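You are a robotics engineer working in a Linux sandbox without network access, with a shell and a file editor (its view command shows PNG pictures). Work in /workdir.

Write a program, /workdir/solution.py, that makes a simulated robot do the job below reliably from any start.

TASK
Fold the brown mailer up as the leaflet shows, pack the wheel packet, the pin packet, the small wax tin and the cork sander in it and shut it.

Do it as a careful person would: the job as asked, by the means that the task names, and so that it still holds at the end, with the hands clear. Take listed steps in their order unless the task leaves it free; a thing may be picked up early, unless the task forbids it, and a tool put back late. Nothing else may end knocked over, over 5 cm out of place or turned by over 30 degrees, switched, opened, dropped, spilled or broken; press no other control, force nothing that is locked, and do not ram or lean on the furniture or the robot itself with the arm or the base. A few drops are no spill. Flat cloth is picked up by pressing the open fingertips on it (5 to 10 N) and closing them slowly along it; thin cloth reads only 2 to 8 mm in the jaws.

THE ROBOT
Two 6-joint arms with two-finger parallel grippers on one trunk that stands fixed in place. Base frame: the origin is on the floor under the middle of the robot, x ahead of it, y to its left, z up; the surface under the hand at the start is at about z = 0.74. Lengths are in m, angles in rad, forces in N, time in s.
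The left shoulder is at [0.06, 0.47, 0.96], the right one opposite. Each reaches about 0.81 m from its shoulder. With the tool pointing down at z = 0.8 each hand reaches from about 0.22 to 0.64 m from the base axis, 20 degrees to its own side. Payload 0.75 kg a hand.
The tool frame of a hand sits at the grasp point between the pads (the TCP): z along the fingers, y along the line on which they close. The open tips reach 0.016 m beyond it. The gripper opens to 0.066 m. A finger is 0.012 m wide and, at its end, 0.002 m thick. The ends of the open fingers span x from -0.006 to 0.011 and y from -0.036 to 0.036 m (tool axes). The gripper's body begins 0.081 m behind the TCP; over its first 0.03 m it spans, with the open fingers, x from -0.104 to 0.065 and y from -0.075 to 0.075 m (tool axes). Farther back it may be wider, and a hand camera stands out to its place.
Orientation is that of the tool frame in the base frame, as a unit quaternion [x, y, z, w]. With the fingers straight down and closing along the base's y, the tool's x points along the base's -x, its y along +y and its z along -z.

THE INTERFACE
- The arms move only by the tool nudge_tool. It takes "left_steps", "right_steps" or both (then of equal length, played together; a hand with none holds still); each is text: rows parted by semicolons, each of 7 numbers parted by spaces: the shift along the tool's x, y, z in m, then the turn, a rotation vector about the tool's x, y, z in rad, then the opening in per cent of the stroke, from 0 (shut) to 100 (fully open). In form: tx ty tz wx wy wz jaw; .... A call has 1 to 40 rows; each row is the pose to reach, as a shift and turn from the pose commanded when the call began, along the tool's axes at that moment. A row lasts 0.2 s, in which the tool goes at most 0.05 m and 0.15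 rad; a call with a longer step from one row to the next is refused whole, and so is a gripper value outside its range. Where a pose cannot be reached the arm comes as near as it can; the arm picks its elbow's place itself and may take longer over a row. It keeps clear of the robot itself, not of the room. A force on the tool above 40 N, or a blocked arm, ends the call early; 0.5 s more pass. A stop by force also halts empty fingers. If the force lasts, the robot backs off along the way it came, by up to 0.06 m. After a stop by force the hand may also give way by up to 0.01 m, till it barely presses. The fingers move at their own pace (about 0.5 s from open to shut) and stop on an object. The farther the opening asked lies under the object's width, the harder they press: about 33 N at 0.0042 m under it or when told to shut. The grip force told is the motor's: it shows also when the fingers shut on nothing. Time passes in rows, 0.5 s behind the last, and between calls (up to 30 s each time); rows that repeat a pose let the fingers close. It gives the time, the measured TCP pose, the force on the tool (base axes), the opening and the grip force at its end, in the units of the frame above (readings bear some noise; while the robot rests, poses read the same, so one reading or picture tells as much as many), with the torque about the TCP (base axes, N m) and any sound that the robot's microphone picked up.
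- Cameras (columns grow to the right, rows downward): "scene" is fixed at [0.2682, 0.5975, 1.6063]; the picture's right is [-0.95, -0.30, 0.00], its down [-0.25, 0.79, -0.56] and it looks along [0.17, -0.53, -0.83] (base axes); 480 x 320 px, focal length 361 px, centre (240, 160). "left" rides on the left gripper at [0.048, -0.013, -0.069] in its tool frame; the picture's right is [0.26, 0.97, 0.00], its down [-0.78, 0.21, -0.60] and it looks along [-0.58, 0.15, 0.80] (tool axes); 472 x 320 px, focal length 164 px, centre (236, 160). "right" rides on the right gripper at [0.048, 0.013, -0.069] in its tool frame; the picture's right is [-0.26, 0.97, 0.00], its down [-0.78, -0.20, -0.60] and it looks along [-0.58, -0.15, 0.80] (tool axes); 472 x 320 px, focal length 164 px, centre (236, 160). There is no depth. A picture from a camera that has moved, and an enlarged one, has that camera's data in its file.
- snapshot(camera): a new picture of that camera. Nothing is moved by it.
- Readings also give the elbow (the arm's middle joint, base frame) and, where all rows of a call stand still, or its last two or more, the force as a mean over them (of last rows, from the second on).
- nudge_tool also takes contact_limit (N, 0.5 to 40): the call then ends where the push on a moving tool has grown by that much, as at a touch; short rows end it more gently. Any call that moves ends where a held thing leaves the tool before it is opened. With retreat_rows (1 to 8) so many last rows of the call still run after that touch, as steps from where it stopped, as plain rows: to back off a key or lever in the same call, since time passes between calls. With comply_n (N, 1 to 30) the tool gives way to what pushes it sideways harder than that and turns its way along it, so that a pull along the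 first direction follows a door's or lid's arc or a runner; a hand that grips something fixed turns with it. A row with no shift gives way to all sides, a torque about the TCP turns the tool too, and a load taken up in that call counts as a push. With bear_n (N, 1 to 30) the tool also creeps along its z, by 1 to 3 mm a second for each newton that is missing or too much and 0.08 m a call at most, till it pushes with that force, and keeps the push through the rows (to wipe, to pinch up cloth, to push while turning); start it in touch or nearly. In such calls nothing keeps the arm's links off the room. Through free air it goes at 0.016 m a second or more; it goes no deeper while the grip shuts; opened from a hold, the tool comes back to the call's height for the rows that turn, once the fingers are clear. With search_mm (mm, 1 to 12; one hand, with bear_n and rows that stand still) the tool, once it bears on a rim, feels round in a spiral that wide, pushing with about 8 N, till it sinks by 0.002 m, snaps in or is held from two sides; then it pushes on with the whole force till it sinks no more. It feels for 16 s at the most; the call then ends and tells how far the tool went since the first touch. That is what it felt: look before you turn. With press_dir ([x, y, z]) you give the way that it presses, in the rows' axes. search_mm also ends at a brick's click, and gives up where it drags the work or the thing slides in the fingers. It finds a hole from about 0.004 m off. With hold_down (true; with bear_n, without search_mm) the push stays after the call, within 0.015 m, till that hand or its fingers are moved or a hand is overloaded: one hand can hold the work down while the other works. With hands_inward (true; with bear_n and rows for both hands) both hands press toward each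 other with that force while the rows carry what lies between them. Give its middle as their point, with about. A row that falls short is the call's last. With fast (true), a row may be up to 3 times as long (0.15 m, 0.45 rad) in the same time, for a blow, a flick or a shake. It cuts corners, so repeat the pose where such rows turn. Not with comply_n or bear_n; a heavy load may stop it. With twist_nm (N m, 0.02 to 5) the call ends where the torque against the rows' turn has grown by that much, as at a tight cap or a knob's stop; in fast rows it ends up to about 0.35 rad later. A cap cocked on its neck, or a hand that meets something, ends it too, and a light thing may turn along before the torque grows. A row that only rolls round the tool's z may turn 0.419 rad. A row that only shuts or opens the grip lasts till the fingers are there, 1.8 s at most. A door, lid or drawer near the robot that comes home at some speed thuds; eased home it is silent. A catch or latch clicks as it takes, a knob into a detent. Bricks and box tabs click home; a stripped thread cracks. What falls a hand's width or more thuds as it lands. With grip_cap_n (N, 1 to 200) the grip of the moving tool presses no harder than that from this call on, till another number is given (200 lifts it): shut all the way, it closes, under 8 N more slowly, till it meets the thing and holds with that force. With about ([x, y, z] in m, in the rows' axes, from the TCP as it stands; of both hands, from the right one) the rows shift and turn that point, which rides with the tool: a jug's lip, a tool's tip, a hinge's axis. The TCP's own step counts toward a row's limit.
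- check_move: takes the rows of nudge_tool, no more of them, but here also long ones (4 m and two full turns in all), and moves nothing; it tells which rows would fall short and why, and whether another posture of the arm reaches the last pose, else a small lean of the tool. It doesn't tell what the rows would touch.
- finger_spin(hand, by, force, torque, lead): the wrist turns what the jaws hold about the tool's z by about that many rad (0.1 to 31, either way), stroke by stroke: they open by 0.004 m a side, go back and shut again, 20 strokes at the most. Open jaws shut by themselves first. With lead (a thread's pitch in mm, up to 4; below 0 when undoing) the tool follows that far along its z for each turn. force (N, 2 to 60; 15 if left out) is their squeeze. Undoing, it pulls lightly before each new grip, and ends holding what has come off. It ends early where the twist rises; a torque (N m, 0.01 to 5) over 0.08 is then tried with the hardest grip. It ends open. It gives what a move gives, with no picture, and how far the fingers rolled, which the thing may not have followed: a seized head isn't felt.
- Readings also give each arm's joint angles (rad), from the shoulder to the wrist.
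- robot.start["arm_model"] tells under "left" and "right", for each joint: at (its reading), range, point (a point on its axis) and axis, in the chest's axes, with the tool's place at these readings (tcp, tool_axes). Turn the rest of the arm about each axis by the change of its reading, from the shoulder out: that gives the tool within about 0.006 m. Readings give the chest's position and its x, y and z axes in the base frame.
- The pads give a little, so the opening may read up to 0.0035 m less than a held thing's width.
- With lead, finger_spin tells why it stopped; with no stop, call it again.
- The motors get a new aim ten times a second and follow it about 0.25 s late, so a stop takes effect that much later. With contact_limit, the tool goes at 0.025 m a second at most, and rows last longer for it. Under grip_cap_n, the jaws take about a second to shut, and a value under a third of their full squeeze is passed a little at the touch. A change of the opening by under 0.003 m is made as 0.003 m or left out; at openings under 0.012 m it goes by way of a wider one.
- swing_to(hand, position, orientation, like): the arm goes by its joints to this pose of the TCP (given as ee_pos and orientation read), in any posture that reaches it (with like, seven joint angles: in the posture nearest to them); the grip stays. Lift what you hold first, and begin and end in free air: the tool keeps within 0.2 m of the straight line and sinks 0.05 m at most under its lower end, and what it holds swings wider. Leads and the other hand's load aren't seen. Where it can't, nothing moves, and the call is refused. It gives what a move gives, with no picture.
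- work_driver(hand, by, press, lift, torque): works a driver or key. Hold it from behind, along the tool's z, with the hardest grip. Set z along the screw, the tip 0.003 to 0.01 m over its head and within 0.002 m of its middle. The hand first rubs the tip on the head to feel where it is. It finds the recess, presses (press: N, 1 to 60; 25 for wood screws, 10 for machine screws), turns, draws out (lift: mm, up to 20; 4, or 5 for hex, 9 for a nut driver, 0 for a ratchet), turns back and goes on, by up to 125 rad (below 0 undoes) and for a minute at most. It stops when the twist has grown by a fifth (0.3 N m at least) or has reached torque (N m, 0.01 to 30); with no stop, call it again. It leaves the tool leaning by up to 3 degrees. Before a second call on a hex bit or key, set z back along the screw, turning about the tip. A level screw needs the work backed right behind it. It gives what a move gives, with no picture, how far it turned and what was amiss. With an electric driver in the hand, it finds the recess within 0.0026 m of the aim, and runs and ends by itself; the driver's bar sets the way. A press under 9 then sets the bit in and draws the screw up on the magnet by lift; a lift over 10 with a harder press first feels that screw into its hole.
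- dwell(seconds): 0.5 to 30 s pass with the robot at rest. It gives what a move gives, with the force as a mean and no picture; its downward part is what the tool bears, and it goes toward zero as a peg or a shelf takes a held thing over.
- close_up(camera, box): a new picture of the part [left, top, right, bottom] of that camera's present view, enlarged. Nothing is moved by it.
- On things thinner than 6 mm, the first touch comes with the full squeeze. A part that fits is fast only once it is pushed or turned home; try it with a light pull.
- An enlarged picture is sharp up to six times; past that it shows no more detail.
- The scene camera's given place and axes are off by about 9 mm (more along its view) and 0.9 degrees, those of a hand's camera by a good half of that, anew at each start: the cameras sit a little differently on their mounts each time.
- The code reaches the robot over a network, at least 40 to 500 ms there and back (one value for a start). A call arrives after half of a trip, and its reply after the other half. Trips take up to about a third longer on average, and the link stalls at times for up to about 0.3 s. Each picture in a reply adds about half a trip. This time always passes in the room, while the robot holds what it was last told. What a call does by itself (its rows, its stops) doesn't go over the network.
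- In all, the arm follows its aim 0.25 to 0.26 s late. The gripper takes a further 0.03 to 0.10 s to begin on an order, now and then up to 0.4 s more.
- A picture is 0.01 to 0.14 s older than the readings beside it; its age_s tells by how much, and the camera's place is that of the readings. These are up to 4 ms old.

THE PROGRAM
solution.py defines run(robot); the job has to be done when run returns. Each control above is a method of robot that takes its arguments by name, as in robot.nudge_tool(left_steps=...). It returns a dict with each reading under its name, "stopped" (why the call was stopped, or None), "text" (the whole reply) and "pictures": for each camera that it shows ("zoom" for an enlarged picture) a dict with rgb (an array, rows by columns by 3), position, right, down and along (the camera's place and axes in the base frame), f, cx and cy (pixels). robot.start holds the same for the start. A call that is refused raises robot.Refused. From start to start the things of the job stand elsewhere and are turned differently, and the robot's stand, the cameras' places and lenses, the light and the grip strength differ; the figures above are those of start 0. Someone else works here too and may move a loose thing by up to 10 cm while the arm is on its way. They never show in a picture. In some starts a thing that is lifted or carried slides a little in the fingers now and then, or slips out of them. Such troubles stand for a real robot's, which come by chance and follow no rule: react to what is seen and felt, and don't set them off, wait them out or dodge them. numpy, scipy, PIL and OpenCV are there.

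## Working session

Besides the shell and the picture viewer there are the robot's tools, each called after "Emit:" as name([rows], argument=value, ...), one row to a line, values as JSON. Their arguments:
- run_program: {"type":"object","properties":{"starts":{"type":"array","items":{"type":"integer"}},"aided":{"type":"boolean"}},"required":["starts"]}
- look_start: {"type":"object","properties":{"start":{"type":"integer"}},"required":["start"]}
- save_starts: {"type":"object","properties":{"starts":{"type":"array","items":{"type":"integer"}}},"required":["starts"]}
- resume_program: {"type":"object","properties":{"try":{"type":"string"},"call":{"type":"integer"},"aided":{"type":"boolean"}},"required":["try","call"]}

Start 0 reads:
t: 0.0
left_ee_pos: [0.2742, 0.0941, 1.0618]
left_orientation: [0.001, 1.0, 0.006, -0.002]
left_ft_force: [0.1, 0.1, 1.4]
left_wrist_torque: [0.04, 0.03, -0.01]
left_finger_gap: 0.0659
left_finger_force: 0.1
left_joint angles: [1.052, 0.267, 0.0, 1.21, 0.0, 1.677, 1.051]
left_elbow: [0.1282, 0.3511, 1.2339]
right_ee_pos: [0.3718, -0.1905, 1.0333]
right_orientation: [-0.002, 1.0, -0.002, -0.004]
right_ft_force: [0.6, 0.0, -0.1]
right_wrist_torque: [-0.03, 0.01, -0.02]
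right_finger_gap: 0.0659
right_finger_force: 0.0
right_joint angles: [0.73, 0.209, 0.0, 1.389, 0.003, 1.553, 0.724]
right_elbow: [0.15, -0.39, 1.2411]
chest position: [-0.0001, 0.0, 0.9601]
chest axes: [[1.0, 0.0004, 0.0], [-0.0004, 1.0, 0.0], [0.0, 0.0, 1.0]]
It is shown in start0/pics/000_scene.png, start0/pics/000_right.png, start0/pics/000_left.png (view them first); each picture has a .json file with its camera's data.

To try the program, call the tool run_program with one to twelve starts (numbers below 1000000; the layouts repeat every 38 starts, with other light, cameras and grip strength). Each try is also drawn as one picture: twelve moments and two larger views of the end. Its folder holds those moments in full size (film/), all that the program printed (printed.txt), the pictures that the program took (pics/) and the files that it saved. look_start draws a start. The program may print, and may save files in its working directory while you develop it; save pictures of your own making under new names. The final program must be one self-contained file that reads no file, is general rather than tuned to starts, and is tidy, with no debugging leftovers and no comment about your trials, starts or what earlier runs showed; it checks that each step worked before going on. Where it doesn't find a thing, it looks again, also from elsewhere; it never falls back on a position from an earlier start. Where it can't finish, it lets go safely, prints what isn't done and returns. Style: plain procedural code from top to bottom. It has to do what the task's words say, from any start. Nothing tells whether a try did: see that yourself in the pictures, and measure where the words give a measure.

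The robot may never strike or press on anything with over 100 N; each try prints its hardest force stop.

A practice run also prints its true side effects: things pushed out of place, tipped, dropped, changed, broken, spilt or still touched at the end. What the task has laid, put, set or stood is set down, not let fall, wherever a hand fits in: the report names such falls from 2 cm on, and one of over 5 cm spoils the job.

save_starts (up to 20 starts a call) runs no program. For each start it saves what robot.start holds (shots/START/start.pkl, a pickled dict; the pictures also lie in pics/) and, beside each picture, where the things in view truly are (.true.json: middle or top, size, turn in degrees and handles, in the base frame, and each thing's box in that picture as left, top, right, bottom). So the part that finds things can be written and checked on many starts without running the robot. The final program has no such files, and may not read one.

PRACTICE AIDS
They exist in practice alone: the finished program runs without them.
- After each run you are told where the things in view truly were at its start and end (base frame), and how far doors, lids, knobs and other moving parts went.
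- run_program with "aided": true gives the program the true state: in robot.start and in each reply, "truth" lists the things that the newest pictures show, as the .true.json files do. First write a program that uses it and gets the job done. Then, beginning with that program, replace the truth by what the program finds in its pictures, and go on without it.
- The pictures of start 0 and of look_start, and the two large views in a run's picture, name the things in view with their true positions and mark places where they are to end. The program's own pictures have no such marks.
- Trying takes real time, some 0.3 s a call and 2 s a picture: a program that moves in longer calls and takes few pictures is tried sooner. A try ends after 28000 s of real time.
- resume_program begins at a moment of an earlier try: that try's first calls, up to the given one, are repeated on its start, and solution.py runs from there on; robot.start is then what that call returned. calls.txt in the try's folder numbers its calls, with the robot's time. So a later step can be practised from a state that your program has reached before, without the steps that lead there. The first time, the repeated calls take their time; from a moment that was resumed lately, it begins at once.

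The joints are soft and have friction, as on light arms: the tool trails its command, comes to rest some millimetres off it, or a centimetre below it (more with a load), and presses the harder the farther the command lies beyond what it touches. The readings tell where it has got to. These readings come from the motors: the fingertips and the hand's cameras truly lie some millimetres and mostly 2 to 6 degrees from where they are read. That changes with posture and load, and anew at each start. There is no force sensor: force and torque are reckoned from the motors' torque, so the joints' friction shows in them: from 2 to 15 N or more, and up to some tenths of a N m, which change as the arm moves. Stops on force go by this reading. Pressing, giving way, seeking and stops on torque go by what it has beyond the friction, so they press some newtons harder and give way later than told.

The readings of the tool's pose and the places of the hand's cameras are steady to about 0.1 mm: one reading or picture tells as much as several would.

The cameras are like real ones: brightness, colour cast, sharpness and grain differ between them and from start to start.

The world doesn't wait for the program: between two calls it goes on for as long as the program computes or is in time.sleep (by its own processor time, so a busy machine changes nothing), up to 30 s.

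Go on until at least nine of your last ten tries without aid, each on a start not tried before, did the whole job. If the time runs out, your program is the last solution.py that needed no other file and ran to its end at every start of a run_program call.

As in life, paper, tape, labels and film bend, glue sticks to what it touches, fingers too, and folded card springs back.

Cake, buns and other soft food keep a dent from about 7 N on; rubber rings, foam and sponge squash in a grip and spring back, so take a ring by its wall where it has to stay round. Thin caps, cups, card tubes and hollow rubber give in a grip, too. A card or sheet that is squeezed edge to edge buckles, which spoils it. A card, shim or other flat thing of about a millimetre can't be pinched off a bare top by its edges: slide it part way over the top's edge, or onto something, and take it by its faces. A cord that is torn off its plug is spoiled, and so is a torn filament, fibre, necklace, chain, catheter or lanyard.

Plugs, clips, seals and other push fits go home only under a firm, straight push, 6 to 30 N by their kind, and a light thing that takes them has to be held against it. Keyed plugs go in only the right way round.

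```bash
cd /workdir; ls -laR . | head -50; for f in start0/pics/*.json; do echo $f; cat $f; echo; done; nproc; free -g; python3 -V
```

```text
.:
total 16
drwxr-xr-x  4 agent agent 4096 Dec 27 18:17 .
drwxr-xr-x 22 root  root  4096 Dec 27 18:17 ..
drwxr-xr-x  2 agent agent 4096 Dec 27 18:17 pics
drwxr-xr-x  3 agent agent 4096 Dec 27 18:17 start0

./pics:
total 8
drwxr-xr-x 2 agent agent 4096 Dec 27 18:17 .
drwxr-xr-x 4 agent agent 4096 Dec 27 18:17 ..

./start0:
total 12
drwxr-xr-x 3 agent agent 4096 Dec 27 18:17 .
drwxr-xr-x 4 agent agent 4096 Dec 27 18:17 ..
drwxr-xr-x 2 agent agent 4096 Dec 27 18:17 pics

./start0/pics:
total 768
drwxr-xr-x 2 agent agent   4096 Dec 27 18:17 .
drwxr-xr-x 3 agent agent   4096 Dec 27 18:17 ..
-rw-r--r-- 1 agent agent    197 Jan  1  1970 000_left.json
-rw-r--r-- 1 agent agent 257875 Jan  1  1970 000_left.png
-rw-r--r-- 1 agent agent    200 Jan  1  1970 000_right.json
-rw-r--r-- 1 agent agent 227229 Jan  1  1970 000_right.png
-rw-r--r-- 1 agent agent    198 Jan  1  1970 000_scene.json
-rw-r--r-- 1 agent agent 277261 Jan  1  1970 000_scene.png
start0/pics/000_left.json
{"position": [0.2269, 0.0803, 1.1315], "right": [-0.2548, 0.9669, 0.0131], "down": [0.779, 0.1972, 0.5952], "along": [0.5729, 0.1619, -0.8035], "f": 163.7, "cx": 236.0, "cy": 160.0, "age_s": 0.034}
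start0/pics/000_right.json
{"position": [0.3254, -0.1773, 1.1035], "right": [0.252, 0.9677, -0.0048], "down": [0.7818, -0.2007, 0.5904], "along": [0.5704, -0.1526, -0.8071], "f": 163.7, "cx": 236.0, "cy": 160.0, "age_s": 0.045}
start0/pics/000_scene.json
{"position": [0.2682, 0.5975, 1.6063], "right": [-0.9524, -0.3048, 0.0], "down": [-0.2523, 0.7884, -0.5611], "along": [0.171, -0.5344, -0.8278], "f": 360.6, "cx": 240.0, "cy": 160.0, "age_s": 0.029}
2
               total        used        free      shared  buff/cache   available
Mem:               3           0           3           0           0           3
Swap:              0           0           0
Python 3.13.15
```

View /workdir/start0/pics/000_scene.png

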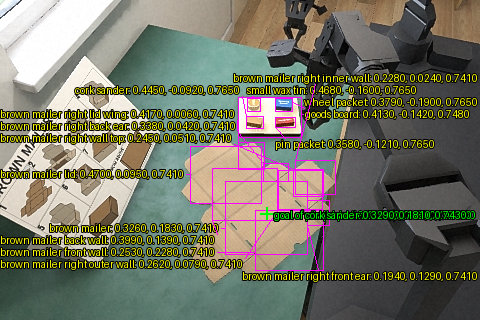

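View /workdir/start0/pics/000_right.png

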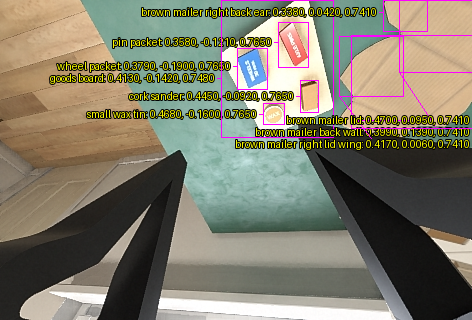

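View /workdir/start0/pics/000_left.png

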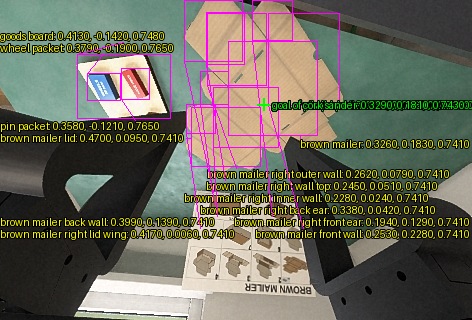

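Emit:
save_starts(starts=[0,1,2,3,4,5,6,7,8,9,10,11,12,13,14,15,16,17,18,19])

```text
shots/0: start.pkl, pics/000_scene.true.json, pics/000_right.true.json, pics/000_left.true.json
shots/1: start.pkl, pics/000_scene.true.json, pics/000_right.true.json, pics/000_left.true.json
shots/2: start.pkl, pics/000_scene.true.json, pics/000_right.true.json, pics/000_left.true.json
shots/3: start.pkl, pics/000_scene.true.json, pics/000_right.true.json, pics/000_left.true.json
shots/4: start.pkl, pics/000_scene.true.json, pics/000_right.true.json, pics/000_left.true.json
shots/5: start.pkl, pics/000_scene.true.json, pics/000_right.true.json, pics/000_left.true.json
shots/6: start.pkl, pics/000_scene.true.json, pics/000_right.true.json, pics/000_left.true.json
shots/7: start.pkl, pics/000_scene.true.json, pics/000_right.true.json, pics/000_left.true.json
shots/8: start.pkl, pics/000_scene.true.json, pics/000_right.true.json, pics/000_left.true.json
shots/9: start.pkl, pics/000_scene.true.json, pics/000_right.true.json, pics/000_left.true.json
shots/10: start.pkl, pics/000_scene.true.json, pics/000_right.true.json, pics/000_left.true.json
shots/11: start.pkl, pics/000_scene.true.json, pics/000_right.true.json, pics/000_left.true.json
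shots/12: start.pkl, pics/000_scene.true.json, pics/000_right.true.json, pics/000_left.true.json
shots/13: start.pkl, pics/000_scene.true.json, pics/000_right.true.json, pics/000_left.true.json
shots/14: start.pkl, pics/000_scene.true.json, pics/000_right.true.json, pics/000_left.true.json
shots/15: start.pkl, pics/000_scene.true.json, pics/000_right.true.json, pics/000_left.true.json
shots/16: start.pkl, pics/000_scene.true.json, pics/000_right.true.json, pics/000_left.true.json
shots/17: start.pkl, pics/000_scene.true.json, pics/000_right.true.json, pics/000_left.true.json
shots/18: start.pkl, pics/000_scene.true.json, pics/000_right.true.json, pics/000_left.true.json
shots/19: start.pkl, pics/000_scene.true.json, pics/000_right.true.json, pics/000_left.true.json
```

```bash
cd /workdir; ls -R shots | head -40; cat shots/0/pics/*scene*.true.json
```

```text
shots:
0
1
10
11
12
13
14
15
16
17
18
19
2
3
4
5
6
7
8
9

shots/0:
pics
start.pkl

shots/0/pics:
000_left.json
000_left.png
000_left.true.json
000_right.json
000_right.png
000_right.true.json
000_scene.json
000_scene.png
000_scene.true.json

shots/1:
pics
start.pkl
{"time_s": 0.0, "things": [{"name": "brown mailer", "centre": [0.326, 0.183, 0.741], "size": [0.186, 0.113, 0.003], "yaw": -122.0, "tilt": 0, "foot_top_z": [0.74, 0.743], "box": [225, 181, 307, 254]}, {"name": "wheel packet", "centre": [0.379, -0.19, 0.765], "size": [0.052, 0.036, 0.018], "yaw": -167.0, "tilt": 0, "foot_top_z": [0.756, 0.774], "box": [275, 98, 292, 111]}, {"name": "brown mailer inside", "top": [0.329, 0.181, 0.743], "size": [0.142, 0.086], "yaw": -122.0}, {"name": "pin packet", "centre": [0.358, -0.121, 0.765], "size": [0.056, 0.022, 0.018], "yaw": -154.0, "tilt": 0, "foot_top_z": [0.756, 0.774], "box": [275, 117, 295, 127]}, {"name": "small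 wax tin", "centre": [0.468, -0.16, 0.765], "size": [0.04, 0.04, 0.017], "yaw": 109.0, "tilt": 0, "foot_top_z": [0.756, 0.773], "box": [247, 98, 260, 111]}, {"name": "cork sander", "centre": [0.445, -0.092, 0.765], "size": [0.048, 0.026, 0.018], "yaw": -173.0, "tilt": 0, "foot_top_z": [0.756, 0.774], "box": [246, 116, 263, 128]}, {"name": "goods board", "centre": [0.413, -0.142, 0.748], "size": [0.15, 0.19, 0.016], "yaw": 109.0, "tilt": 0, "foot_top_z": [0.74, 0.756], "box": [238, 97, 301, 137]}, {"name": "brown mailer right outer wall", "centre": [0.262, 0.079, 0.741], "moves": "turns", "axis": [-0.85, 0.52, 0.0], "pivot": [0.277, 0.104, 0.741], "now": -0.0, "shut_open": [90.0, 0.0], "box": [278, 170, 322, 209]}, {"name": "brown mailer right wall top", "centre": [0.245, 0.051, 0.741], "moves": "turns", "axis": [-0.85, 0.52, 0.0], "pivot": [0.247, 0.054, 0.741], "now": 0.0, "shut_open": [90.0, 0.0], "box": [293, 169, 323, 196]}, {"name": "brown mailer right inner wall", "centre": [0.228, 0.024, 0.741], "handles": [[0.217, 0.007, 0.741]], "moves": "turns", "axis": [-0.85, 0.52, 0.0], "pivot": [0.243, 0.049, 0.741], "now": 0.0, "shut_open": [90.0, 0.0], "box": [295, 160, 335, 194]}, {"name": "brown mailer right back ear", "centre": [0.338, 0.042, 0.741], "handles": [[0.324, 0.027, 0.741]], "moves": "turns", "axis": [-0.85, 0.52, 0.0], "pivot": [0.352, 0.062, 0.741], "now": 0.0, "shut_open": [90.0, 0.0], "box": [263, 163, 288, 181]}, {"name": "brown mailer right front ear", "centre": [0.194, 0.129, 0.741], "handles": [[0.187, 0.111, 0.741]], "moves": "turns", "axis": [-0.85, 0.52, 0.0], "pivot": [0.205, 0.152, 0.741], "now": -0.0, "shut_open": [90.0, 0.0], "box": [307, 200, 329, 225]}, {"name": "brown mailer back wall", "centre": [0.399, 0.139, 0.741], "moves": "turns", "axis":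 [-0.52, -0.85, 0.0], "pivot": [0.374, 0.154, 0.741], "now": -0.0, "shut_open": [90.0, 0.0], "box": [212, 168, 277, 220]}, {"name": "brown mailer front wall", "centre": [0.253, 0.228, 0.741], "moves": "turns", "axis": [0.52, 0.85, 0.0], "pivot": [0.278, 0.213, 0.741], "now": 0.0, "shut_open": [90.0, 0.0], "box": [255, 210, 323, 270]}, {"name": "brown mailer right lid wing", "centre": [0.417, 0.006, 0.741], "handles": [[0.417, -0.017, 0.741]], "moves": "turns", "axis": [-0.85, 0.52, 0.0], "pivot": [0.426, 0.026, 0.741], "now": 0.0, "shut_open": [90.0, 0.0], "box": [238, 142, 264, 169]}, {"name": "brown mailer lid", "centre": [0.47, 0.095, 0.741], "moves": "turns", "axis": [-0.52, -0.85, 0.0], "pivot": [0.423, 0.124, 0.741], "now": -0.0, "shut_open": [90.0, 0.0], "box": [190, 146, 261, 203]}]}
```

Emit:
save_starts(starts=[20,21,22,23,24,25,26,27,28,29,30,31,32,33,34,35,36,37])

```text
shots/20: start.pkl, pics/000_scene.true.json, pics/000_right.true.json, pics/000_left.true.json
shots/21: start.pkl, pics/000_scene.true.json, pics/000_right.true.json, pics/000_left.true.json
shots/22: start.pkl, pics/000_scene.true.json, pics/000_right.true.json, pics/000_left.true.json
shots/23: start.pkl, pics/000_scene.true.json, pics/000_right.true.json, pics/000_left.true.json
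shots/24: start.pkl, pics/000_scene.true.json, pics/000_right.true.json, pics/000_left.true.json
shots/25: start.pkl, pics/000_scene.true.json, pics/000_right.true.json, pics/000_left.true.json
shots/26: start.pkl, pics/000_scene.true.json, pics/000_right.true.json, pics/000_left.true.json
shots/27: start.pkl, pics/000_scene.true.json, pics/000_right.true.json, pics/000_left.true.json
shots/28: start.pkl, pics/000_scene.true.json, pics/000_right.true.json, pics/000_left.true.json
shots/29: start.pkl, pics/000_scene.true.json, pics/000_right.true.json, pics/000_left.true.json
shots/30: start.pkl, pics/000_scene.true.json, pics/000_right.true.json, pics/000_left.true.json
shots/31: start.pkl, pics/000_scene.true.json, pics/000_right.true.json, pics/000_left.true.json
shots/32: start.pkl, pics/000_scene.true.json, pics/000_right.true.json, pics/000_left.true.json
shots/33: start.pkl, pics/000_scene.true.json, pics/000_right.true.json, pics/000_left.true.json
shots/34: start.pkl, pics/000_scene.true.json, pics/000_right.true.json, pics/000_left.true.json
shots/35: start.pkl, pics/000_scene.true.json, pics/000_right.true.json, pics/000_left.true.json
shots/36: start.pkl, pics/000_scene.true.json, pics/000_right.true.json, pics/000_left.true.json
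shots/37: start.pkl, pics/000_scene.true.json, pics/000_right.true.json, pics/000_left.true.json
```

```bash
cd /workdir; cat > /tmp/a.py <<'E'
import json,pickle,numpy as np
from PIL import Image
d=pickle.load(open('shots/0/start.pkl','rb'))
for k,v in d.items():
    if k!='pictures': print(k,':',v)
print({k:{a:(b if a!='rgb' else b.shape) for a,b in v.items()} for k,v in d['pictures'].items()})
for c in ['left','right']:
    print(c,[t['name'] for t in json.load(open(f'shots/0/pics/000_{c}.true.json'))['things']])
im=Image.open('shots/0/pics/000_scene.png').resize((1440,960),Image.LANCZOS);im.save('/tmp/v.png')
E
python3 /tmp/a.py
```

```text
stopped : None
text : t: 0.0
left_ee_pos: [0.2742, 0.0941, 1.0618]
left_orientation: [0.001, 1.0, 0.006, -0.002]
left_ft_force: [0.1, 0.1, 1.4]
left_wrist_torque: [0.04, 0.03, -0.01]
left_finger_gap: 0.0659
left_finger_force: 0.1
left_joint angles: [1.052, 0.267, 0.0, 1.21, 0.0, 1.677, 1.051]
left_elbow: [0.1282, 0.3511, 1.2339]
right_ee_pos: [0.3718, -0.1905, 1.0333]
right_orientation: [-0.002, 1.0, -0.002, -0.004]
right_ft_force: [0.6, 0.0, -0.1]
right_wrist_torque: [-0.03, 0.01, -0.02]
right_finger_gap: 0.0659
right_finger_force: 0.0
right_joint angles: [0.73, 0.209, 0.0, 1.389, 0.003, 1.553, 0.724]
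right_elbow: [0.15, -0.39, 1.2411]
chest position: [-0.0001, 0.0, 0.9601]
chest axes: [[1.0, 0.0004, 0.0], [-0.0004, 1.0, 0.0], [0.0, 0.0, 1.0]]
t : 0.0
left_ee_pos : [0.2742, 0.0941, 1.0618]
left_orientation : [0.001, 1.0, 0.006, -0.002]
left_ft_force : [0.1, 0.1, 1.4]
left_wrist_torque : [0.04, 0.03, -0.01]
left_finger_gap : 0.0659
left_finger_force : 0.1
left_joint angles : [1.052, 0.267, 0.0, 1.21, 0.0, 1.677, 1.051]
left_elbow : [0.1282, 0.3511, 1.2339]
right_ee_pos : [0.3718, -0.1905, 1.0333]
right_orientation : [-0.002, 1.0, -0.002, -0.004]
right_ft_force : [0.6, 0.0, -0.1]
right_wrist_torque : [-0.03, 0.01, -0.02]
right_finger_gap : 0.0659
right_finger_force : 0.0
right_joint angles : [0.73, 0.209, 0.0, 1.389, 0.003, 1.553, 0.724]
right_elbow : [0.15, -0.39, 1.2411]
chest position : [-0.0001, 0.0, 0.9601]
chest axes : [[1.0, 0.0004, 0.0], [-0.0004, 1.0, 0.0], [0.0, 0.0, 1.0]]
arm_model : {'left': {'at': [1.05313, 0.26738, 0.0, 1.20934, -0.00035, 1.67796, 1.05069], 'range': [[-3.05433, 3.05433], [-1.81514, 1.22173], [0.0, 0.0], [0.03491, 3.10669], [-3.05433, 3.05433], [-1.8326, 2.19911], [-3.05433, 3.05433]], 'point': [[0.06, 0.47, -0.0481], [0.06, 0.47, 0.0], [0.06, 0.47, 0.0], [0.1277, 0.3512, 0.2736], [0.2262, 0.1782, 0.2924], [0.2755, 0.0917, 0.3017], [0.2748, 0.0929, 0.197]], 'axis': [[0.0, 0.0, -1.0], [0.869, 0.4949, 0.0], [0.0, 0.0, 0.0], [0.869, 0.4949, 0.0], [-0.4927, 0.8651, -0.0938], [0.8689, 0.4949, 0.0003], [0.0063, -0.0116, 0.9999]], 'slides': [False, False, False, False, False, False, False], 'tcp': [0.2743, 0.094, 0.102], 'tool_axes': [[-1.0, 0.0016, 0.0055], [0.0016, 0.9999, 0.0116], [-0.0055, 0.0116, -0.9999]]}, 'right': {'at': [0.72885, 0.20909, 0.0, 1.38858, 0.00384, 1.55387, 0.72414], 'range': [[-3.05433, 3.05433], [-1.81514, 1.22173], [0.0, 0.0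], [0.03491, 3.10669], [-3.05433, 3.05433], [-1.8326, 2.19911], [-3.05433, 3.05433]], 'point': [[0.06, -0.47, -0.048], [0.06, -0.47, 0.0], [0.06, -0.47, 0.0], [0.1499, -0.3897, 0.2811], [0.2991, -0.2566, 0.2757], [0.3736, -0.19, 0.273], [0.3726, -0.1904, 0.1683]], 'axis': [[0.0, 0.0, 1.0], [-0.666, 0.746, 0.0], [0.0, 0.0, 0.0], [-0.666, 0.746, 0.0], [0.7457, 0.6657, -0.0269], [-0.6659, 0.7461, 0.0038], [-0.0099, -0.0038, -0.9999]], 'slides': [False, False, False, False, False, False, False], 'tcp': [0.3717, -0.1908, 0.0733], 'tool_axes': [[-1.0, -0.0038, 0.0091], [-0.0038, 1.0, -0.0037], [-0.0091, -0.0038, -1.0]]}}
{'scene': {'position': array([0.2682, 0.5975, 1.6063]), 'right': array([-0.9524, -0.3048,  0.    ]), 'down': array([-0.2523,  0.7884, -0.5611]), 'along': array([ 0.171 , -0.5344, -0.8278]), 'f': 360.6, 'cx': 240.0, 'cy': 160.0, 'age_s': 0.029, 'rgb': (320, 480, 3)}, 'right': {'position': array([ 0.3254, -0.1773,  1.1035]), 'right': array([ 0.252 ,  0.9677, -0.0048]), 'down': array([ 0.7818, -0.2007,  0.5904]), 'along': array([ 0.5704, -0.1526, -0.8071]), 'f': 163.7, 'cx': 236.0, 'cy': 160.0, 'age_s': 0.045, 'rgb': (320, 472, 3)}, 'left': {'position': array([0.2269, 0.0803, 1.1315]), 'right': array([-0.2548,  0.9669,  0.0131]), 'down': array([0.779 , 0.1972, 0.5952]), 'along': array([ 0.5729,  0.1619, -0.8035]), 'f': 163.7, 'cx': 236.0, 'cy': 160.0, 'age_s': 0.034, 'rgb': (320, 472, 3)}}
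left ['brown mailer', 'wheel packet', 'brown mailer inside', 'pin packet', 'small wax tin', 'cork sander', 'goods board', 'brown mailer right outer wall', 'brown mailer right wall top', 'brown mailer right inner wall', 'brown mailer right back ear', 'brown mailer right front ear', 'brown mailer back wall', 'brown mailer front wall', 'brown mailer right lid wing', 'brown mailer lid']
right ['brown mailer', 'wheel packet', 'brown mailer inside', 'pin packet', 'small wax tin', 'cork sander', 'goods board', 'brown mailer right outer wall', 'brown mailer right wall top', 'brown mailer right inner wall', 'brown mailer right back ear', 'brown mailer right front ear', 'brown mailer back wall', 'brown mailer front wall', 'brown mailer right lid wing', 'brown mailer lid']
```

View /tmp/v.png

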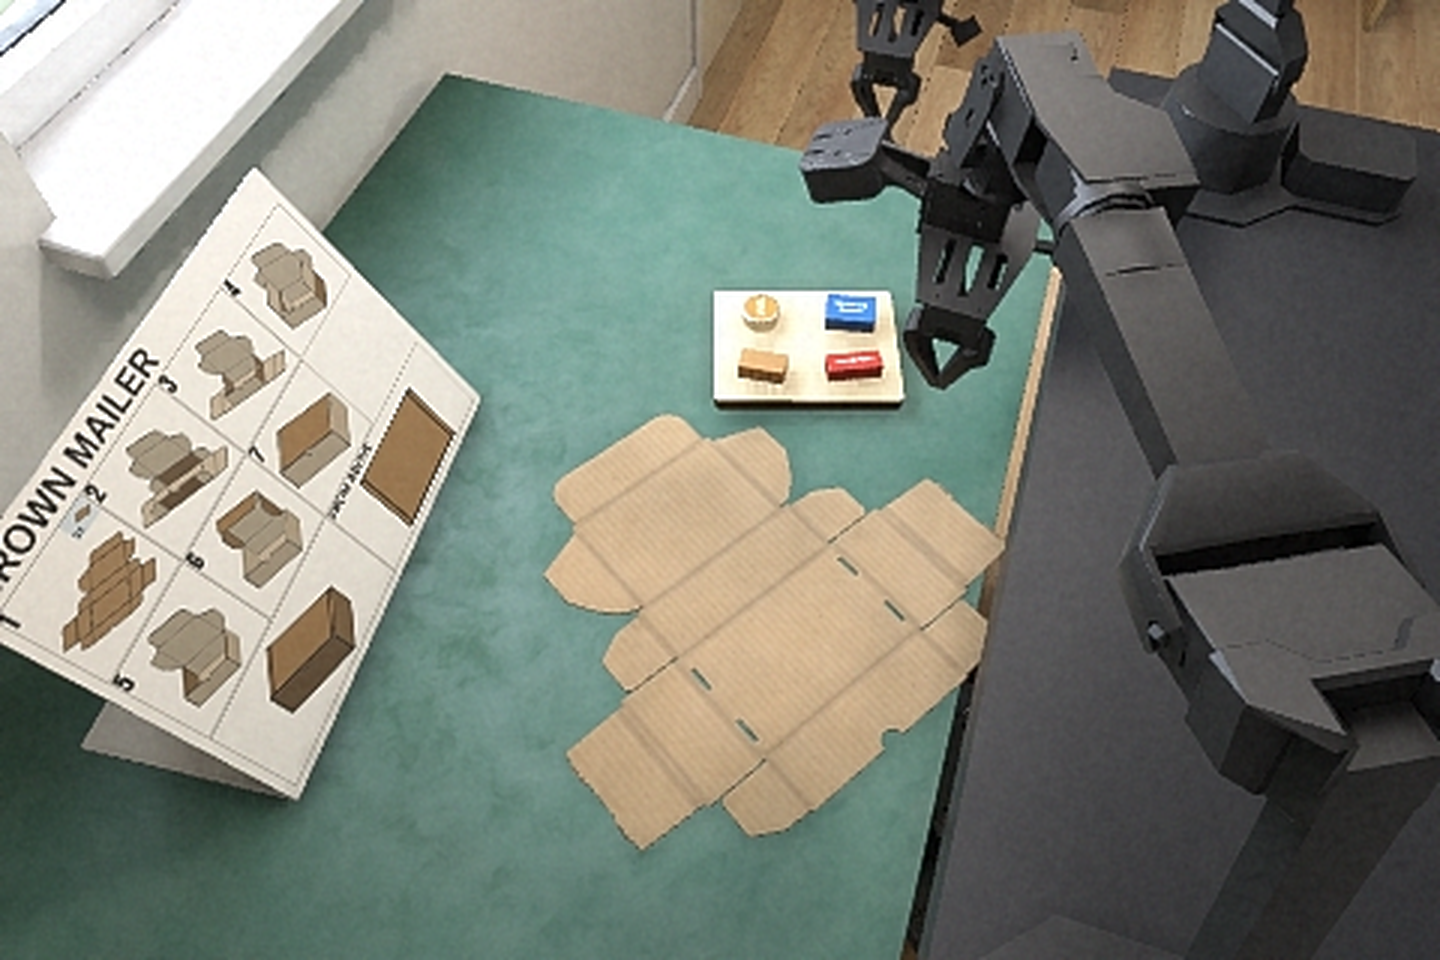

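```bash
cd /workdir; cat > /tmp/a.py <<'E'
import json,pickle,numpy as np
from PIL import Image
for s in range(38):
    th={}
    for c in ['scene','left','right']:
        for t in json.load(open(f'shots/{s}/pics/000_{c}.true.json'))['things']: th[t['name']]=t
    m=th['brown mailer'];b=th.get('goods board')
    d=pickle.load(open(f'shots/{s}/start.pkl','rb'))
    print(s,m['centre'],m['size'],m['yaw'],th['brown mailer inside']['size'],'board',b['centre'],b['yaw'],len(th),d['chest position'],d['pictures']['scene']['position'])
W=Image.new('RGB',(480*4,320*5))
for s in range(20):
    W.paste(Image.open(f'shots/{s}/pics/000_scene.png'),(480*(s%4),320*(s//4)))
W.save('/tmp/v.png')
E
python3 /tmp/a.py
cat > solution.py <<'E'
from PIL import Image
def run(robot):
    for i,b in enumerate([[0,50,165,270],[0,150,90,210],[30,110,120,170],[45,70,135,130],[35,180,125,240],[50,145,140,205],[75,120,165,180],[170,130,340,290],[230,90,310,143]]):
        r=robot.close_up(camera='scene',box=b)
        print({k:{a:(b if a!='rgb' else b.shape) for a,b in v.items()} for k,v in r['pictures'].items()})
    print(r['text'])
    print([a for a in dir(robot)])
E
```

```text
0 [0.326, 0.183, 0.741] [0.186, 0.113, 0.003] -122.0 [0.142, 0.086] board [0.413, -0.142, 0.748] 109.0 16 [-0.0001, 0.0, 0.9601] [0.2682 0.5975 1.6063]
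1 [0.31, 0.214, 0.741] [0.186, 0.113, 0.003] -89.0 [0.142, 0.086] board [0.341, -0.084, 0.748] 96.0 16 [0.0, 0.0001, 0.9599] [ 0.0391 -0.2753  1.6049]
2 [0.264, 0.288, 0.741] [0.186, 0.113, 0.003] -111.0 [0.142, 0.086] board [0.349, -0.1, 0.748] -15.0 16 [0.0001, -0.0, 0.96] [-0.0436  0.7548  1.4042]
3 [0.342, 0.143, 0.741] [0.186, 0.113, 0.003] -102.0 [0.142, 0.086] board [0.423, -0.211, 0.748] 37.0 16 [0.0001, 0.0001, 0.9599] [0.284  0.6161 1.5215]
4 [0.312, 0.186, 0.741] [0.186, 0.113, 0.003] -65.0 [0.142, 0.086] board [0.368, -0.211, 0.748] -9.0 16 [0.0002, -0.0001, 0.96] [-0.0484 -0.9206  2.1431]
5 [0.366, 0.113, 0.741] [0.186, 0.113, 0.003] -123.0 [0.142, 0.086] board [0.425, -0.18, 0.748] -92.0 16 [-0.0001, -0.0001, 0.9601] [0.1196 0.5958 1.5141]
6 [0.368, 0.283, 0.741] [0.186, 0.113, 0.003] -81.0 [0.142, 0.086] board [0.387, -0.111, 0.748] 20.0 16 [-0.0002, -0.0002, 0.9601] [ 0.27   -0.8968  1.5052]
7 [0.469, 0.289, 0.741] [0.186, 0.113, 0.003] -88.0 [0.142, 0.086] board [0.475, -0.04, 0.748] -90.0 16 [0.0001, -0.0, 0.9598] [ 0.4687 -0.3796  1.6039]
8 [0.44, 0.244, 0.741] [0.186, 0.113, 0.003] -92.0 [0.142, 0.086] board [0.465, -0.11, 0.748] 32.0 16 [-0.0001, -0.0001, 0.96] [0.2888 0.6943 1.5131]Traceback (most recent call last):
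  File "/tmp/a.py", line 9, in <module>
    print(s,m['centre'],m['size'],m['yaw'],th['brown mailer inside']['size'],'board',b['centre'],b['yaw'],len(th),d['chest position'],d['pictures']['scene']['position'])
                                                                                     ~^^^^^^^^^^
TypeError: 'NoneType' object is not subscriptable
```

View /tmp/v.png

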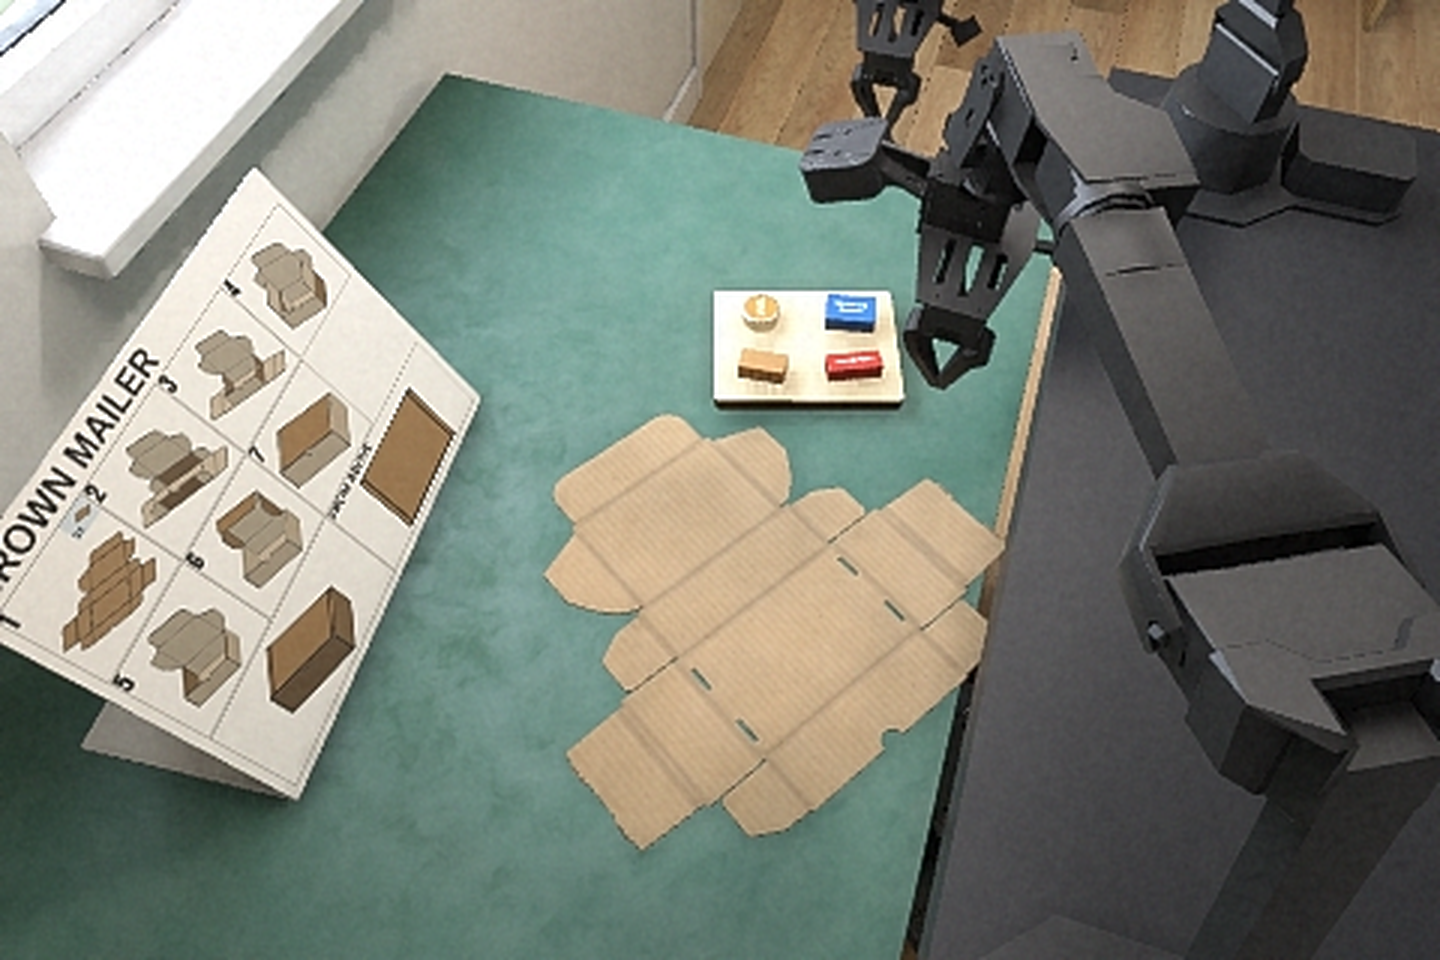

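Emit:
run_program(starts=[0], aided=true)

```text
start 0: the program ran to its end; ended at 3 s after 9 calls; force stops 0; side effects: none; picture: runs/003_start0/film.png
truly, at the start (base frame, m): brown mailer middle [0.326, 0.183, 0.741], turned -122.0 degrees; wheel packet middle [0.379, -0.19, 0.765], turned -167.0 degrees; brown mailer inside top [0.329, 0.181, 0.743], turned -122.0 degrees; pin packet middle [0.358, -0.121, 0.765], turned -154.0 degrees; small wax tin middle [0.468, -0.16, 0.765], turned 109.0 degrees; cork sander middle [0.445, -0.092, 0.765], turned -173.0 degrees; goods board middle [0.413, -0.142, 0.748], turned 109.0 degrees; brown mailer right outer wall middle [0.262, 0.079, 0.741], turned to -0.0 degrees (shut 90.0, open 0.0); brown mailer right wall top middle [0.245, 0.051, 0.741], turned to 0.0 degrees (shut 90.0, open 0.0); brown mailer right inner wall middle [0.228, 0.024, 0.741], turned to 0.0 degrees (shut 90.0, open 0.0); brown mailer right back ear middle [0.338, 0.042, 0.741], turned to 0.0 degrees (shut 90.0, open 0.0); brown mailer right front ear middle [0.194, 0.129, 0.741], turned to -0.0 degrees (shut 90.0, open 0.0); brown mailer back wall middle [0.399, 0.139, 0.741], turned to -0.0 degrees (shut 90.0, open 0.0); brown mailer front wall middle [0.253, 0.228, 0.741], turned to 0.0 degrees (shut 90.0, open 0.0); brown mailer right lid wing middle [0.417, 0.006, 0.741], turned to 0.0 degrees (shut 90.0, open 0.0); brown mailer lid middle [0.47, 0.095, 0.741], turned to -0.0 degrees (shut 90.0, open 0.0)
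truly, at the end (base frame, m): brown mailer middle [0.326, 0.183, 0.741], turned -122.0 degrees; wheel packet middle [0.379, -0.19, 0.765], turned -167.0 degrees; brown mailer inside top [0.329, 0.181, 0.743], turned -122.0 degrees; pin packet middle [0.358, -0.121, 0.765], turned -154.0 degrees; small wax tin middle [0.468, -0.16, 0.765], turned 109.0 degrees; cork sander middle [0.445, -0.092, 0.765], turned -173.0 degrees; goods board middle [0.413, -0.142, 0.748], turned 109.0 degrees; brown mailer right outer wall middle [0.262, 0.079, 0.741], turned to -0.0 degrees (shut 90.0, open 0.0); brown mailer right wall top middle [0.245, 0.051, 0.741], turned to 0.0 degrees (shut 90.0, open 0.0); brown mailer right inner wall middle [0.228, 0.024, 0.741], turned to 0.0 degrees (shut 90.0, open 0.0); brown mailer right back ear middle [0.338, 0.042, 0.741], turned to 0.0 degrees (shut 90.0, open 0.0); brown mailer right front ear middle [0.194, 0.129, 0.741], turned to -0.0 degrees (shut 90.0, open 0.0); brown mailer back wall middle [0.399, 0.139, 0.741], turned to -0.0 degrees (shut 90.0, open 0.0); brown mailer front wall middle [0.253, 0.228, 0.741], turned to 0.0 degrees (shut 90.0, open 0.0); brown mailer right lid wing middle [0.417, 0.006, 0.741], turned to 0.0 degrees (shut 90.0, open 0.0); brown mailer lid middle [0.47, 0.095, 0.741], turned to -0.0 degrees (shut 90.0, open 0.0)
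truly, parts that move: brown mailer right outer wall turns from 90 (shut) to 0 (open) degrees: -0 at the start, -0 to -0 on the way, -0 at the end; brown mailer right wall top turns from 90 (shut) to 0 (open) degrees: 0 at the start, 0 to 0 on the way, 0 at the end; brown mailer right inner wall turns from 90 (shut) to 0 (open) degrees: 0 at the start, 0 to 0 on the way, 0 at the end; brown mailer right back ear turns from 90 (shut) to 0 (open) degrees: 0 at the start, 0 to 0 on the way, 0 at the end; brown mailer right front ear turns from 90 (shut) to 0 (open) degrees: -0 at the start, -0 to -0 on the way, -0 at the end; brown mailer back wall turns from 90 (shut) to 0 (open) degrees: -0 at the start, -0 to -0 on the way, -0 at the end; brown mailer front wall turns from 90 (shut) to 0 (open) degrees: 0 at the start, 0 to 0 on the way, 0 at the end; brown mailer right lid wing turns from 90 (shut) to 0 (open) degrees: 0 at the start, 0 to 0 on the way, 0 at the end
1]), 'along': array([ 0.171 , -0.5344, -0.8278]), 'f': 1923.3, 'cx': 1280.0, 'cy': 53.3, 'age_s': 0.054, 'rgb': (320, 480, 3)}}
{'zoom': {'position': array([0.2682, 0.5975, 1.6063]), 'right': array([-0.9524, -0.3048,  0.    ]), 'down': array([-0.2523,  0.7884, -0.5611]), 'along': array([ 0.171 , -0.5344, -0.8278]), 'f': 1923.3, 'cx': 1120.0, 'cy': 266.7, 'age_s': 0.042, 'rgb': (320, 480, 3)}}
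{'zoom': {'position': array([0.2682, 0.5975, 1.6063]), 'right': array([-0.9524, -0.3048,  0.    ]), 'down': array([-0.2523,  0.7884, -0.5611]), 'along': array([ 0.171 , -0.5344, -0.8278]), 'f': 1923.3, 'cx': 1040.0, 'cy': 480.0, 'age_s': 0.031, 'rgb': (320, 480, 3)}}
{'zoom': {'position': array([0.2682, 0.5975, 1.6063]), 'right': array([-0.9524, -0.3048,  0.    ]), 'down': array([-0.2523,  0.7884, -0.5611]), 'along': array([ 0.171 , -0.5344, -0.8278]), 'f': 1923.3, 'cx': 1093.3, 'cy': -106.7, 'age_s': 0.043, 'rgb': (320, 480, 3)}}
{'zoom': {'position': array([0.2682, 0.5975, 1.6063]), 'right': array([-0.9524, -0.3048,  0.    ]), 'down': array([-0.2523,  0.7884, -0.5611]), 'along': array([ 0.171 , -0.5344, -0.8278]), 'f': 1923.3, 'cx': 1013.3, 'cy': 80.0, 'age_s': 0.029, 'rgb': (320, 480, 3)}}
{'zoom': {'position': array([0.2682, 0.5975, 1.6063]), 'right': array([-0.9524, -0.3048,  0.    ]), 'down': array([-0.2523,  0.7884, -0.5611]), 'along': array([ 0.171 , -0.5344, -0.8278]), 'f': 1923.3, 'cx': 880.0, 'cy': 213.3, 'age_s': 0.041, 'rgb': (320, 480, 3)}}
{'zoom': {'position': array([0.2682, 0.5975, 1.6063]), 'right': array([-0.9524, -0.3048,  0.    ]), 'down': array([-0.2523,  0.7884, -0.5611]), 'along': array([ 0.171 , -0.5344, -0.8278]), 'f': 721.2, 'cx': 210.0, 'cy': 60.0, 'age_s': 0.03, 'rgb': (320, 480, 3)}}
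{'zoom': {'position': array([0.2682, 0.5975, 1.6063]), 'right': array([-0.9524, -0.3048,  0.    ]), 'down': array([-0.2523,  0.7884, -0.5611]), 'along': array([ 0.171 , -0.5344, -0.8278]), 'f': 2163.7, 'cx': 60.0, 'cy': 421.0, 'age_s': 0.039, 'rgb': (320, 480, 3)}}
6.00 times; it has an f, cx and cy of its own
['Refused', '__class__', '__delattr__', '__dict__', '__dir__', '__doc__', '__eq__', '__firstlineno__', '__format__', '__ge__', '__getattr__', '__getattribute__', '__getstate__', '__gt__', '__hash__', '__init__', '__init_subclass__', '__le__', '__lt__', '__module__', '__ne__', '__new__', '__reduce__', '__reduce_ex__', '__repr__', '__setattr__', '__sizeof__', '__static_attributes__', '__str__', '__subclasshook__', '__weakref__', '_answer', '_n', 'start']
```

```bash
cd /workdir; ls -R runs | head -50; cat runs/003_start0/calls.txt; sed -i "s/b=th.get('goods board')/b=th.get('goods board',{'centre':None,'yaw':None})/" /tmp/a.py; python3 /tmp/a.py; python3 - <<'E'
from PIL import Image
import glob
fs=sorted(glob.glob('/workdir/runs/003_start0/pics/*zoom*.png'))
print(fs)
W=Image.new('RGB',(480*3,480*2))
for i,f in enumerate(fs[1:7]):
    W.paste(Image.open(f).rotate(-55,Image.BICUBIC),(480*(i%3),480*(i//3)))
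W.save('/tmp/v2.png')
E
```

```text
runs:
003_start0

runs/003_start0:
calls.txt
film
film.png
pics
printed.txt
solution.py

runs/003_start0/film:
00_0s.png
01_0s.png
02_0s.png
03_0s.png
04_0s.png
05_0s.png
06_3s.png
07_3s.png
08_3s.png
09_3s.png
10_3s.png
11_3s.png

runs/003_start0/pics:
000_left.json
000_left.png
000_right.json
000_right.png
000_scene.json
000_scene.png
001_zoom.json
001_zoom.png
002_zoom.json
002_zoom.png
003_zoom.json
003_zoom.png
004_zoom.json
004_zoom.png
005_zoom.json
005_zoom.png
006_zoom.json
006_zoom.png
007_zoom.json
007_zoom.png
008_zoom.json
008_zoom.png
009_zoom.json
009_zoom.png
1 0.1 s close_up
2 0.5 s close_up
3 0.8 s close_up
4 1.0 s close_up
5 1.3 s close_up
6 1.6 s close_up
7 1.9 s close_up
8 2.2 s close_up
9 2.5 s close_up
0 [0.326, 0.183, 0.741] [0.186, 0.113, 0.003] -122.0 [0.142, 0.086] board [0.413, -0.142, 0.748] 109.0 16 [-0.0001, 0.0, 0.9601] [0.2682 0.5975 1.6063]
1 [0.31, 0.214, 0.741] [0.186, 0.113, 0.003] -89.0 [0.142, 0.086] board [0.341, -0.084, 0.748] 96.0 16 [0.0, 0.0001, 0.9599] [ 0.0391 -0.2753  1.6049]
2 [0.264, 0.288, 0.741] [0.186, 0.113, 0.003] -111.0 [0.142, 0.086] board [0.349, -0.1, 0.748] -15.0 16 [0.0001, -0.0, 0.96] [-0.0436  0.7548  1.4042]
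3 [0.342, 0.143, 0.741] [0.186, 0.113, 0.003] -102.0 [0.142, 0.086] board [0.423, -0.211, 0.748] 37.0 16 [0.0001, 0.0001, 0.9599] [0.284  0.6161 1.5215]
4 [0.312, 0.186, 0.741] [0.186, 0.113, 0.003] -65.0 [0.142, 0.086] board [0.368, -0.211, 0.748] -9.0 16 [0.0002, -0.0001, 0.96] [-0.0484 -0.9206  2.1431]
5 [0.366, 0.113, 0.741] [0.186, 0.113, 0.003] -123.0 [0.142, 0.086] board [0.425, -0.18, 0.748] -92.0 16 [-0.0001, -0.0001, 0.9601] [0.1196 0.5958 1.5141]
6 [0.368, 0.283, 0.741] [0.186, 0.113, 0.003] -81.0 [0.142, 0.086] board [0.387, -0.111, 0.748] 20.0 16 [-0.0002, -0.0002, 0.9601] [ 0.27   -0.8968  1.5052]
7 [0.469, 0.289, 0.741] [0.186, 0.113, 0.003] -88.0 [0.142, 0.086] board [0.475, -0.04, 0.748] -90.0 16 [0.0001, -0.0, 0.9598] [ 0.4687 -0.3796  1.6039]
8 [0.44, 0.244, 0.741] [0.186, 0.113, 0.003] -92.0 [0.142, 0.086] board [0.465, -0.11, 0.748] 32.0 16 [-0.0001, -0.0001, 0.96] [0.2888 0.6943 1.5131]
9 [0.399, 0.287, 0.741] [0.186, 0.113, 0.003] -67.0 [0.142, 0.086] board None None 16 [-0.0, -0.0001, 0.9601] [0.0647 0.7184 1.4728]
10 [0.294, 0.187, 0.741] [0.186, 0.113, 0.003] -110.0 [0.142, 0.086] board [0.405, -0.141, 0.748] -6.0 16 [-0.0001, 0.0, 0.96] [0.1453 0.6532 1.5555]
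11 [0.307, 0.224, 0.741] [0.186, 0.113, 0.003] -97.0 [0.142, 0.086] board [0.392, -0.109, 0.748] 79.0 16 [-0.0, -0.0001, 0.96] [ 0.2393 -0.5864  1.3141]
12 [0.334, 0.33, 0.741] [0.186, 0.113, 0.003] -108.0 [0.142, 0.086] board [0.387, -0.053, 0.748] 144.0 16 [0.0, 0.0002, 0.9601] [0.0113 0.6174 1.6027]
13 [0.311, 0.157, 0.741] [0.186, 0.113, 0.003] -60.0 [0.142, 0.086] board None None 16 [-0.0001, -0.0, 0.9601] [0.2486 0.6621 1.5357]
14 [0.351, 0.218, 0.741] [0.186, 0.113, 0.003] -63.0 [0.142, 0.086] board [0.425, -0.14, 0.748] -90.0 16 [-0.0, 0.0, 0.96] [-0.1079 -0.3099  1.462 ]
15 [0.373, 0.309, 0.741] [0.186, 0.113, 0.003] -96.0 [0.142, 0.086] board [0.425, -0.054, 0.748] -86.0 16 [-0.0001, 0.0, 0.9601] [0.0477 0.7483 1.4906]
16 [0.341, 0.218, 0.741] [0.186, 0.113, 0.003] -107.0 [0.142, 0.086] board [0.445, -0.098, 0.748] 94.0 16 [-0.0001, -0.0001, 0.9599] [0.4044 0.7559 1.5686]
17 [0.288, 0.194, 0.741] [0.186, 0.113, 0.003] -106.0 [0.142, 0.086] board None None 16 [0.0, -0.0, 0.96] [-0.2028 -0.6815  2.233 ]
18 [0.321, 0.231, 0.741] [0.186, 0.113, 0.003] -85.0 [0.142, 0.086] board [0.419, -0.153, 0.748] -119.0 16 [-0.0, -0.0, 0.9599] [0.2348 0.6065 1.5832]
19 [0.332, 0.237, 0.741] [0.186, 0.113, 0.003] -80.0 [0.142, 0.086] board [0.389, -0.126, 0.748] 77.0 16 [-0.0, -0.0, 0.9602] [0.2233 0.6676 1.5346]
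20 [0.307, 0.186, 0.741] [0.186, 0.113, 0.003] -121.0 [0.142, 0.086] board [0.395, -0.209, 0.748] 38.0 16 [-0.0001, 0.0, 0.96] [-0.4509 -0.914   1.9425]
21 [0.399, 0.163, 0.741] [0.186, 0.113, 0.003] -70.0 [0.142, 0.086] board [0.376, -0.201, 0.748] -168.0 16 [-0.0, 0.0001, 0.96] [ 0.0845 -0.3284  1.6031]
22 [0.406, 0.216, 0.741] [0.186, 0.113, 0.003] -93.0 [0.142, 0.086] board [0.461, -0.162, 0.748] -143.0 16 [0.0, -0.0002, 0.9601] [-0.0476 -0.5612  1.8012]
23 [0.276, 0.128, 0.741] [0.186, 0.113, 0.003] -97.0 [0.142, 0.086] board None None 16 [0.0, 0.0001, 0.9601] [0.1785 0.628  1.5152]
24 [0.345, 0.179, 0.741] [0.186, 0.113, 0.003] -66.0 [0.142, 0.086] board [0.375, -0.19, 0.748] -90.0 16 [-0.0, -0.0, 0.9599] [ 0.0083 -0.429   1.5109]
25 [0.348, 0.163, 0.741] [0.186, 0.113, 0.003] -100.0 [0.142, 0.086] board [0.375, -0.14, 0.748] -90.0 16 [-0.0, -0.0, 0.96] [0.0962 0.4389 2.0456]
26 [0.45, 0.256, 0.741] [0.186, 0.113, 0.003] -56.0 [0.142, 0.086] board [0.473, -0.05, 0.748] -87.0 16 [-0.0002, -0.0001, 0.9599] [0.2534 0.8072 1.4814]
27 [0.351, 0.218, 0.741] [0.186, 0.113, 0.003] -76.0 [0.142, 0.086] board [0.375, -0.09, 0.748] -90.0 16 [0.0001, 0.0001, 0.96] [0.1676 0.7698 1.4853]
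28 [0.343, 0.082, 0.741] [0.186, 0.113, 0.003] -127.0 [0.142, 0.086] board [0.366, -0.2, 0.748] -138.0 16 [-0.0001, -0.0001, 0.9598] [-0.2251 -0.4289  1.4116]
29 [0.399, 0.175, 0.741] [0.186, 0.113, 0.003] -62.0 [0.142, 0.086] board [0.377, -0.157, 0.748] 96.0 16 [0.0002, -0.0001, 0.9601] [0.2587 0.6486 1.5694]
30 [0.387, 0.138, 0.741] [0.186, 0.113, 0.003] -68.0 [0.142, 0.086] board [0.402, -0.236, 0.748] 4.0 16 [-0.0001, -0.0002, 0.96] [ 0.1218 -1.2643  1.831 ]
31 [0.353, 0.286, 0.741] [0.186, 0.113, 0.003] -70.0 [0.142, 0.086] board [0.424, -0.083, 0.748] -102.0 16 [0.0001, 0.0, 0.9599] [ 0.0617 -0.3095  1.5205]
32 [0.328, 0.226, 0.741] [0.186, 0.113, 0.003] -106.0 [0.142, 0.086] board [0.36, -0.152, 0.748] 157.0 16 [-0.0001, -0.0001, 0.9601] [-0.1258 -0.4217  1.8841]
33 [0.457, 0.193, 0.741] [0.186, 0.113, 0.003] -58.0 [0.142, 0.086] board [0.485, -0.214, 0.748] -18.0 16 [0.0001, 0.0002, 0.9597] [-0.5537 -1.3286  2.129 ]
34 [0.288, 0.22, 0.741] [0.186, 0.113, 0.003] -97.0 [0.142, 0.086] board [0.414, -0.086, 0.748] 111.0 16 [0.0001, -0.0, 0.9597] [ 0.2407 -0.3609  1.548 ]
35 [0.402, 0.257, 0.741] [0.186, 0.113, 0.003] -61.0 [0.142, 0.086] board [0.426, -0.063, 0.748] 160.0 16 [0.0001, -0.0003, 0.96] [ 0.1964 -0.3468  1.6148]
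36 [0.33, 0.13, 0.741] [0.186, 0.113, 0.003] -84.0 [0.142, 0.086] board [0.375, -0.24, 0.748] -90.0 16 [-0.0, 0.0002, 0.96] [-0.3394 -0.9994  1.9558]
37 [0.373, 0.141, 0.741] [0.186, 0.113, 0.003] -51.0 [0.142, 0.086] board None None 16 [0.0, 0.0001, 0.9599] [ 0.3321 -0.7532  1.8723]
['/workdir/runs/003_start0/pics/001_zoom.png', '/workdir/runs/003_start0/pics/002_zoom.png', '/workdir/runs/003_start0/pics/003_zoom.png', '/workdir/runs/003_start0/pics/004_zoom.png', '/workdir/runs/003_start0/pics/005_zoom.png', '/workdir/runs/003_start0/pics/006_zoom.png', '/workdir/runs/003_start0/pics/007_zoom.png', '/workdir/runs/003_start0/pics/008_zoom.png', '/workdir/runs/003_start0/pics/009_zoom.png']
```

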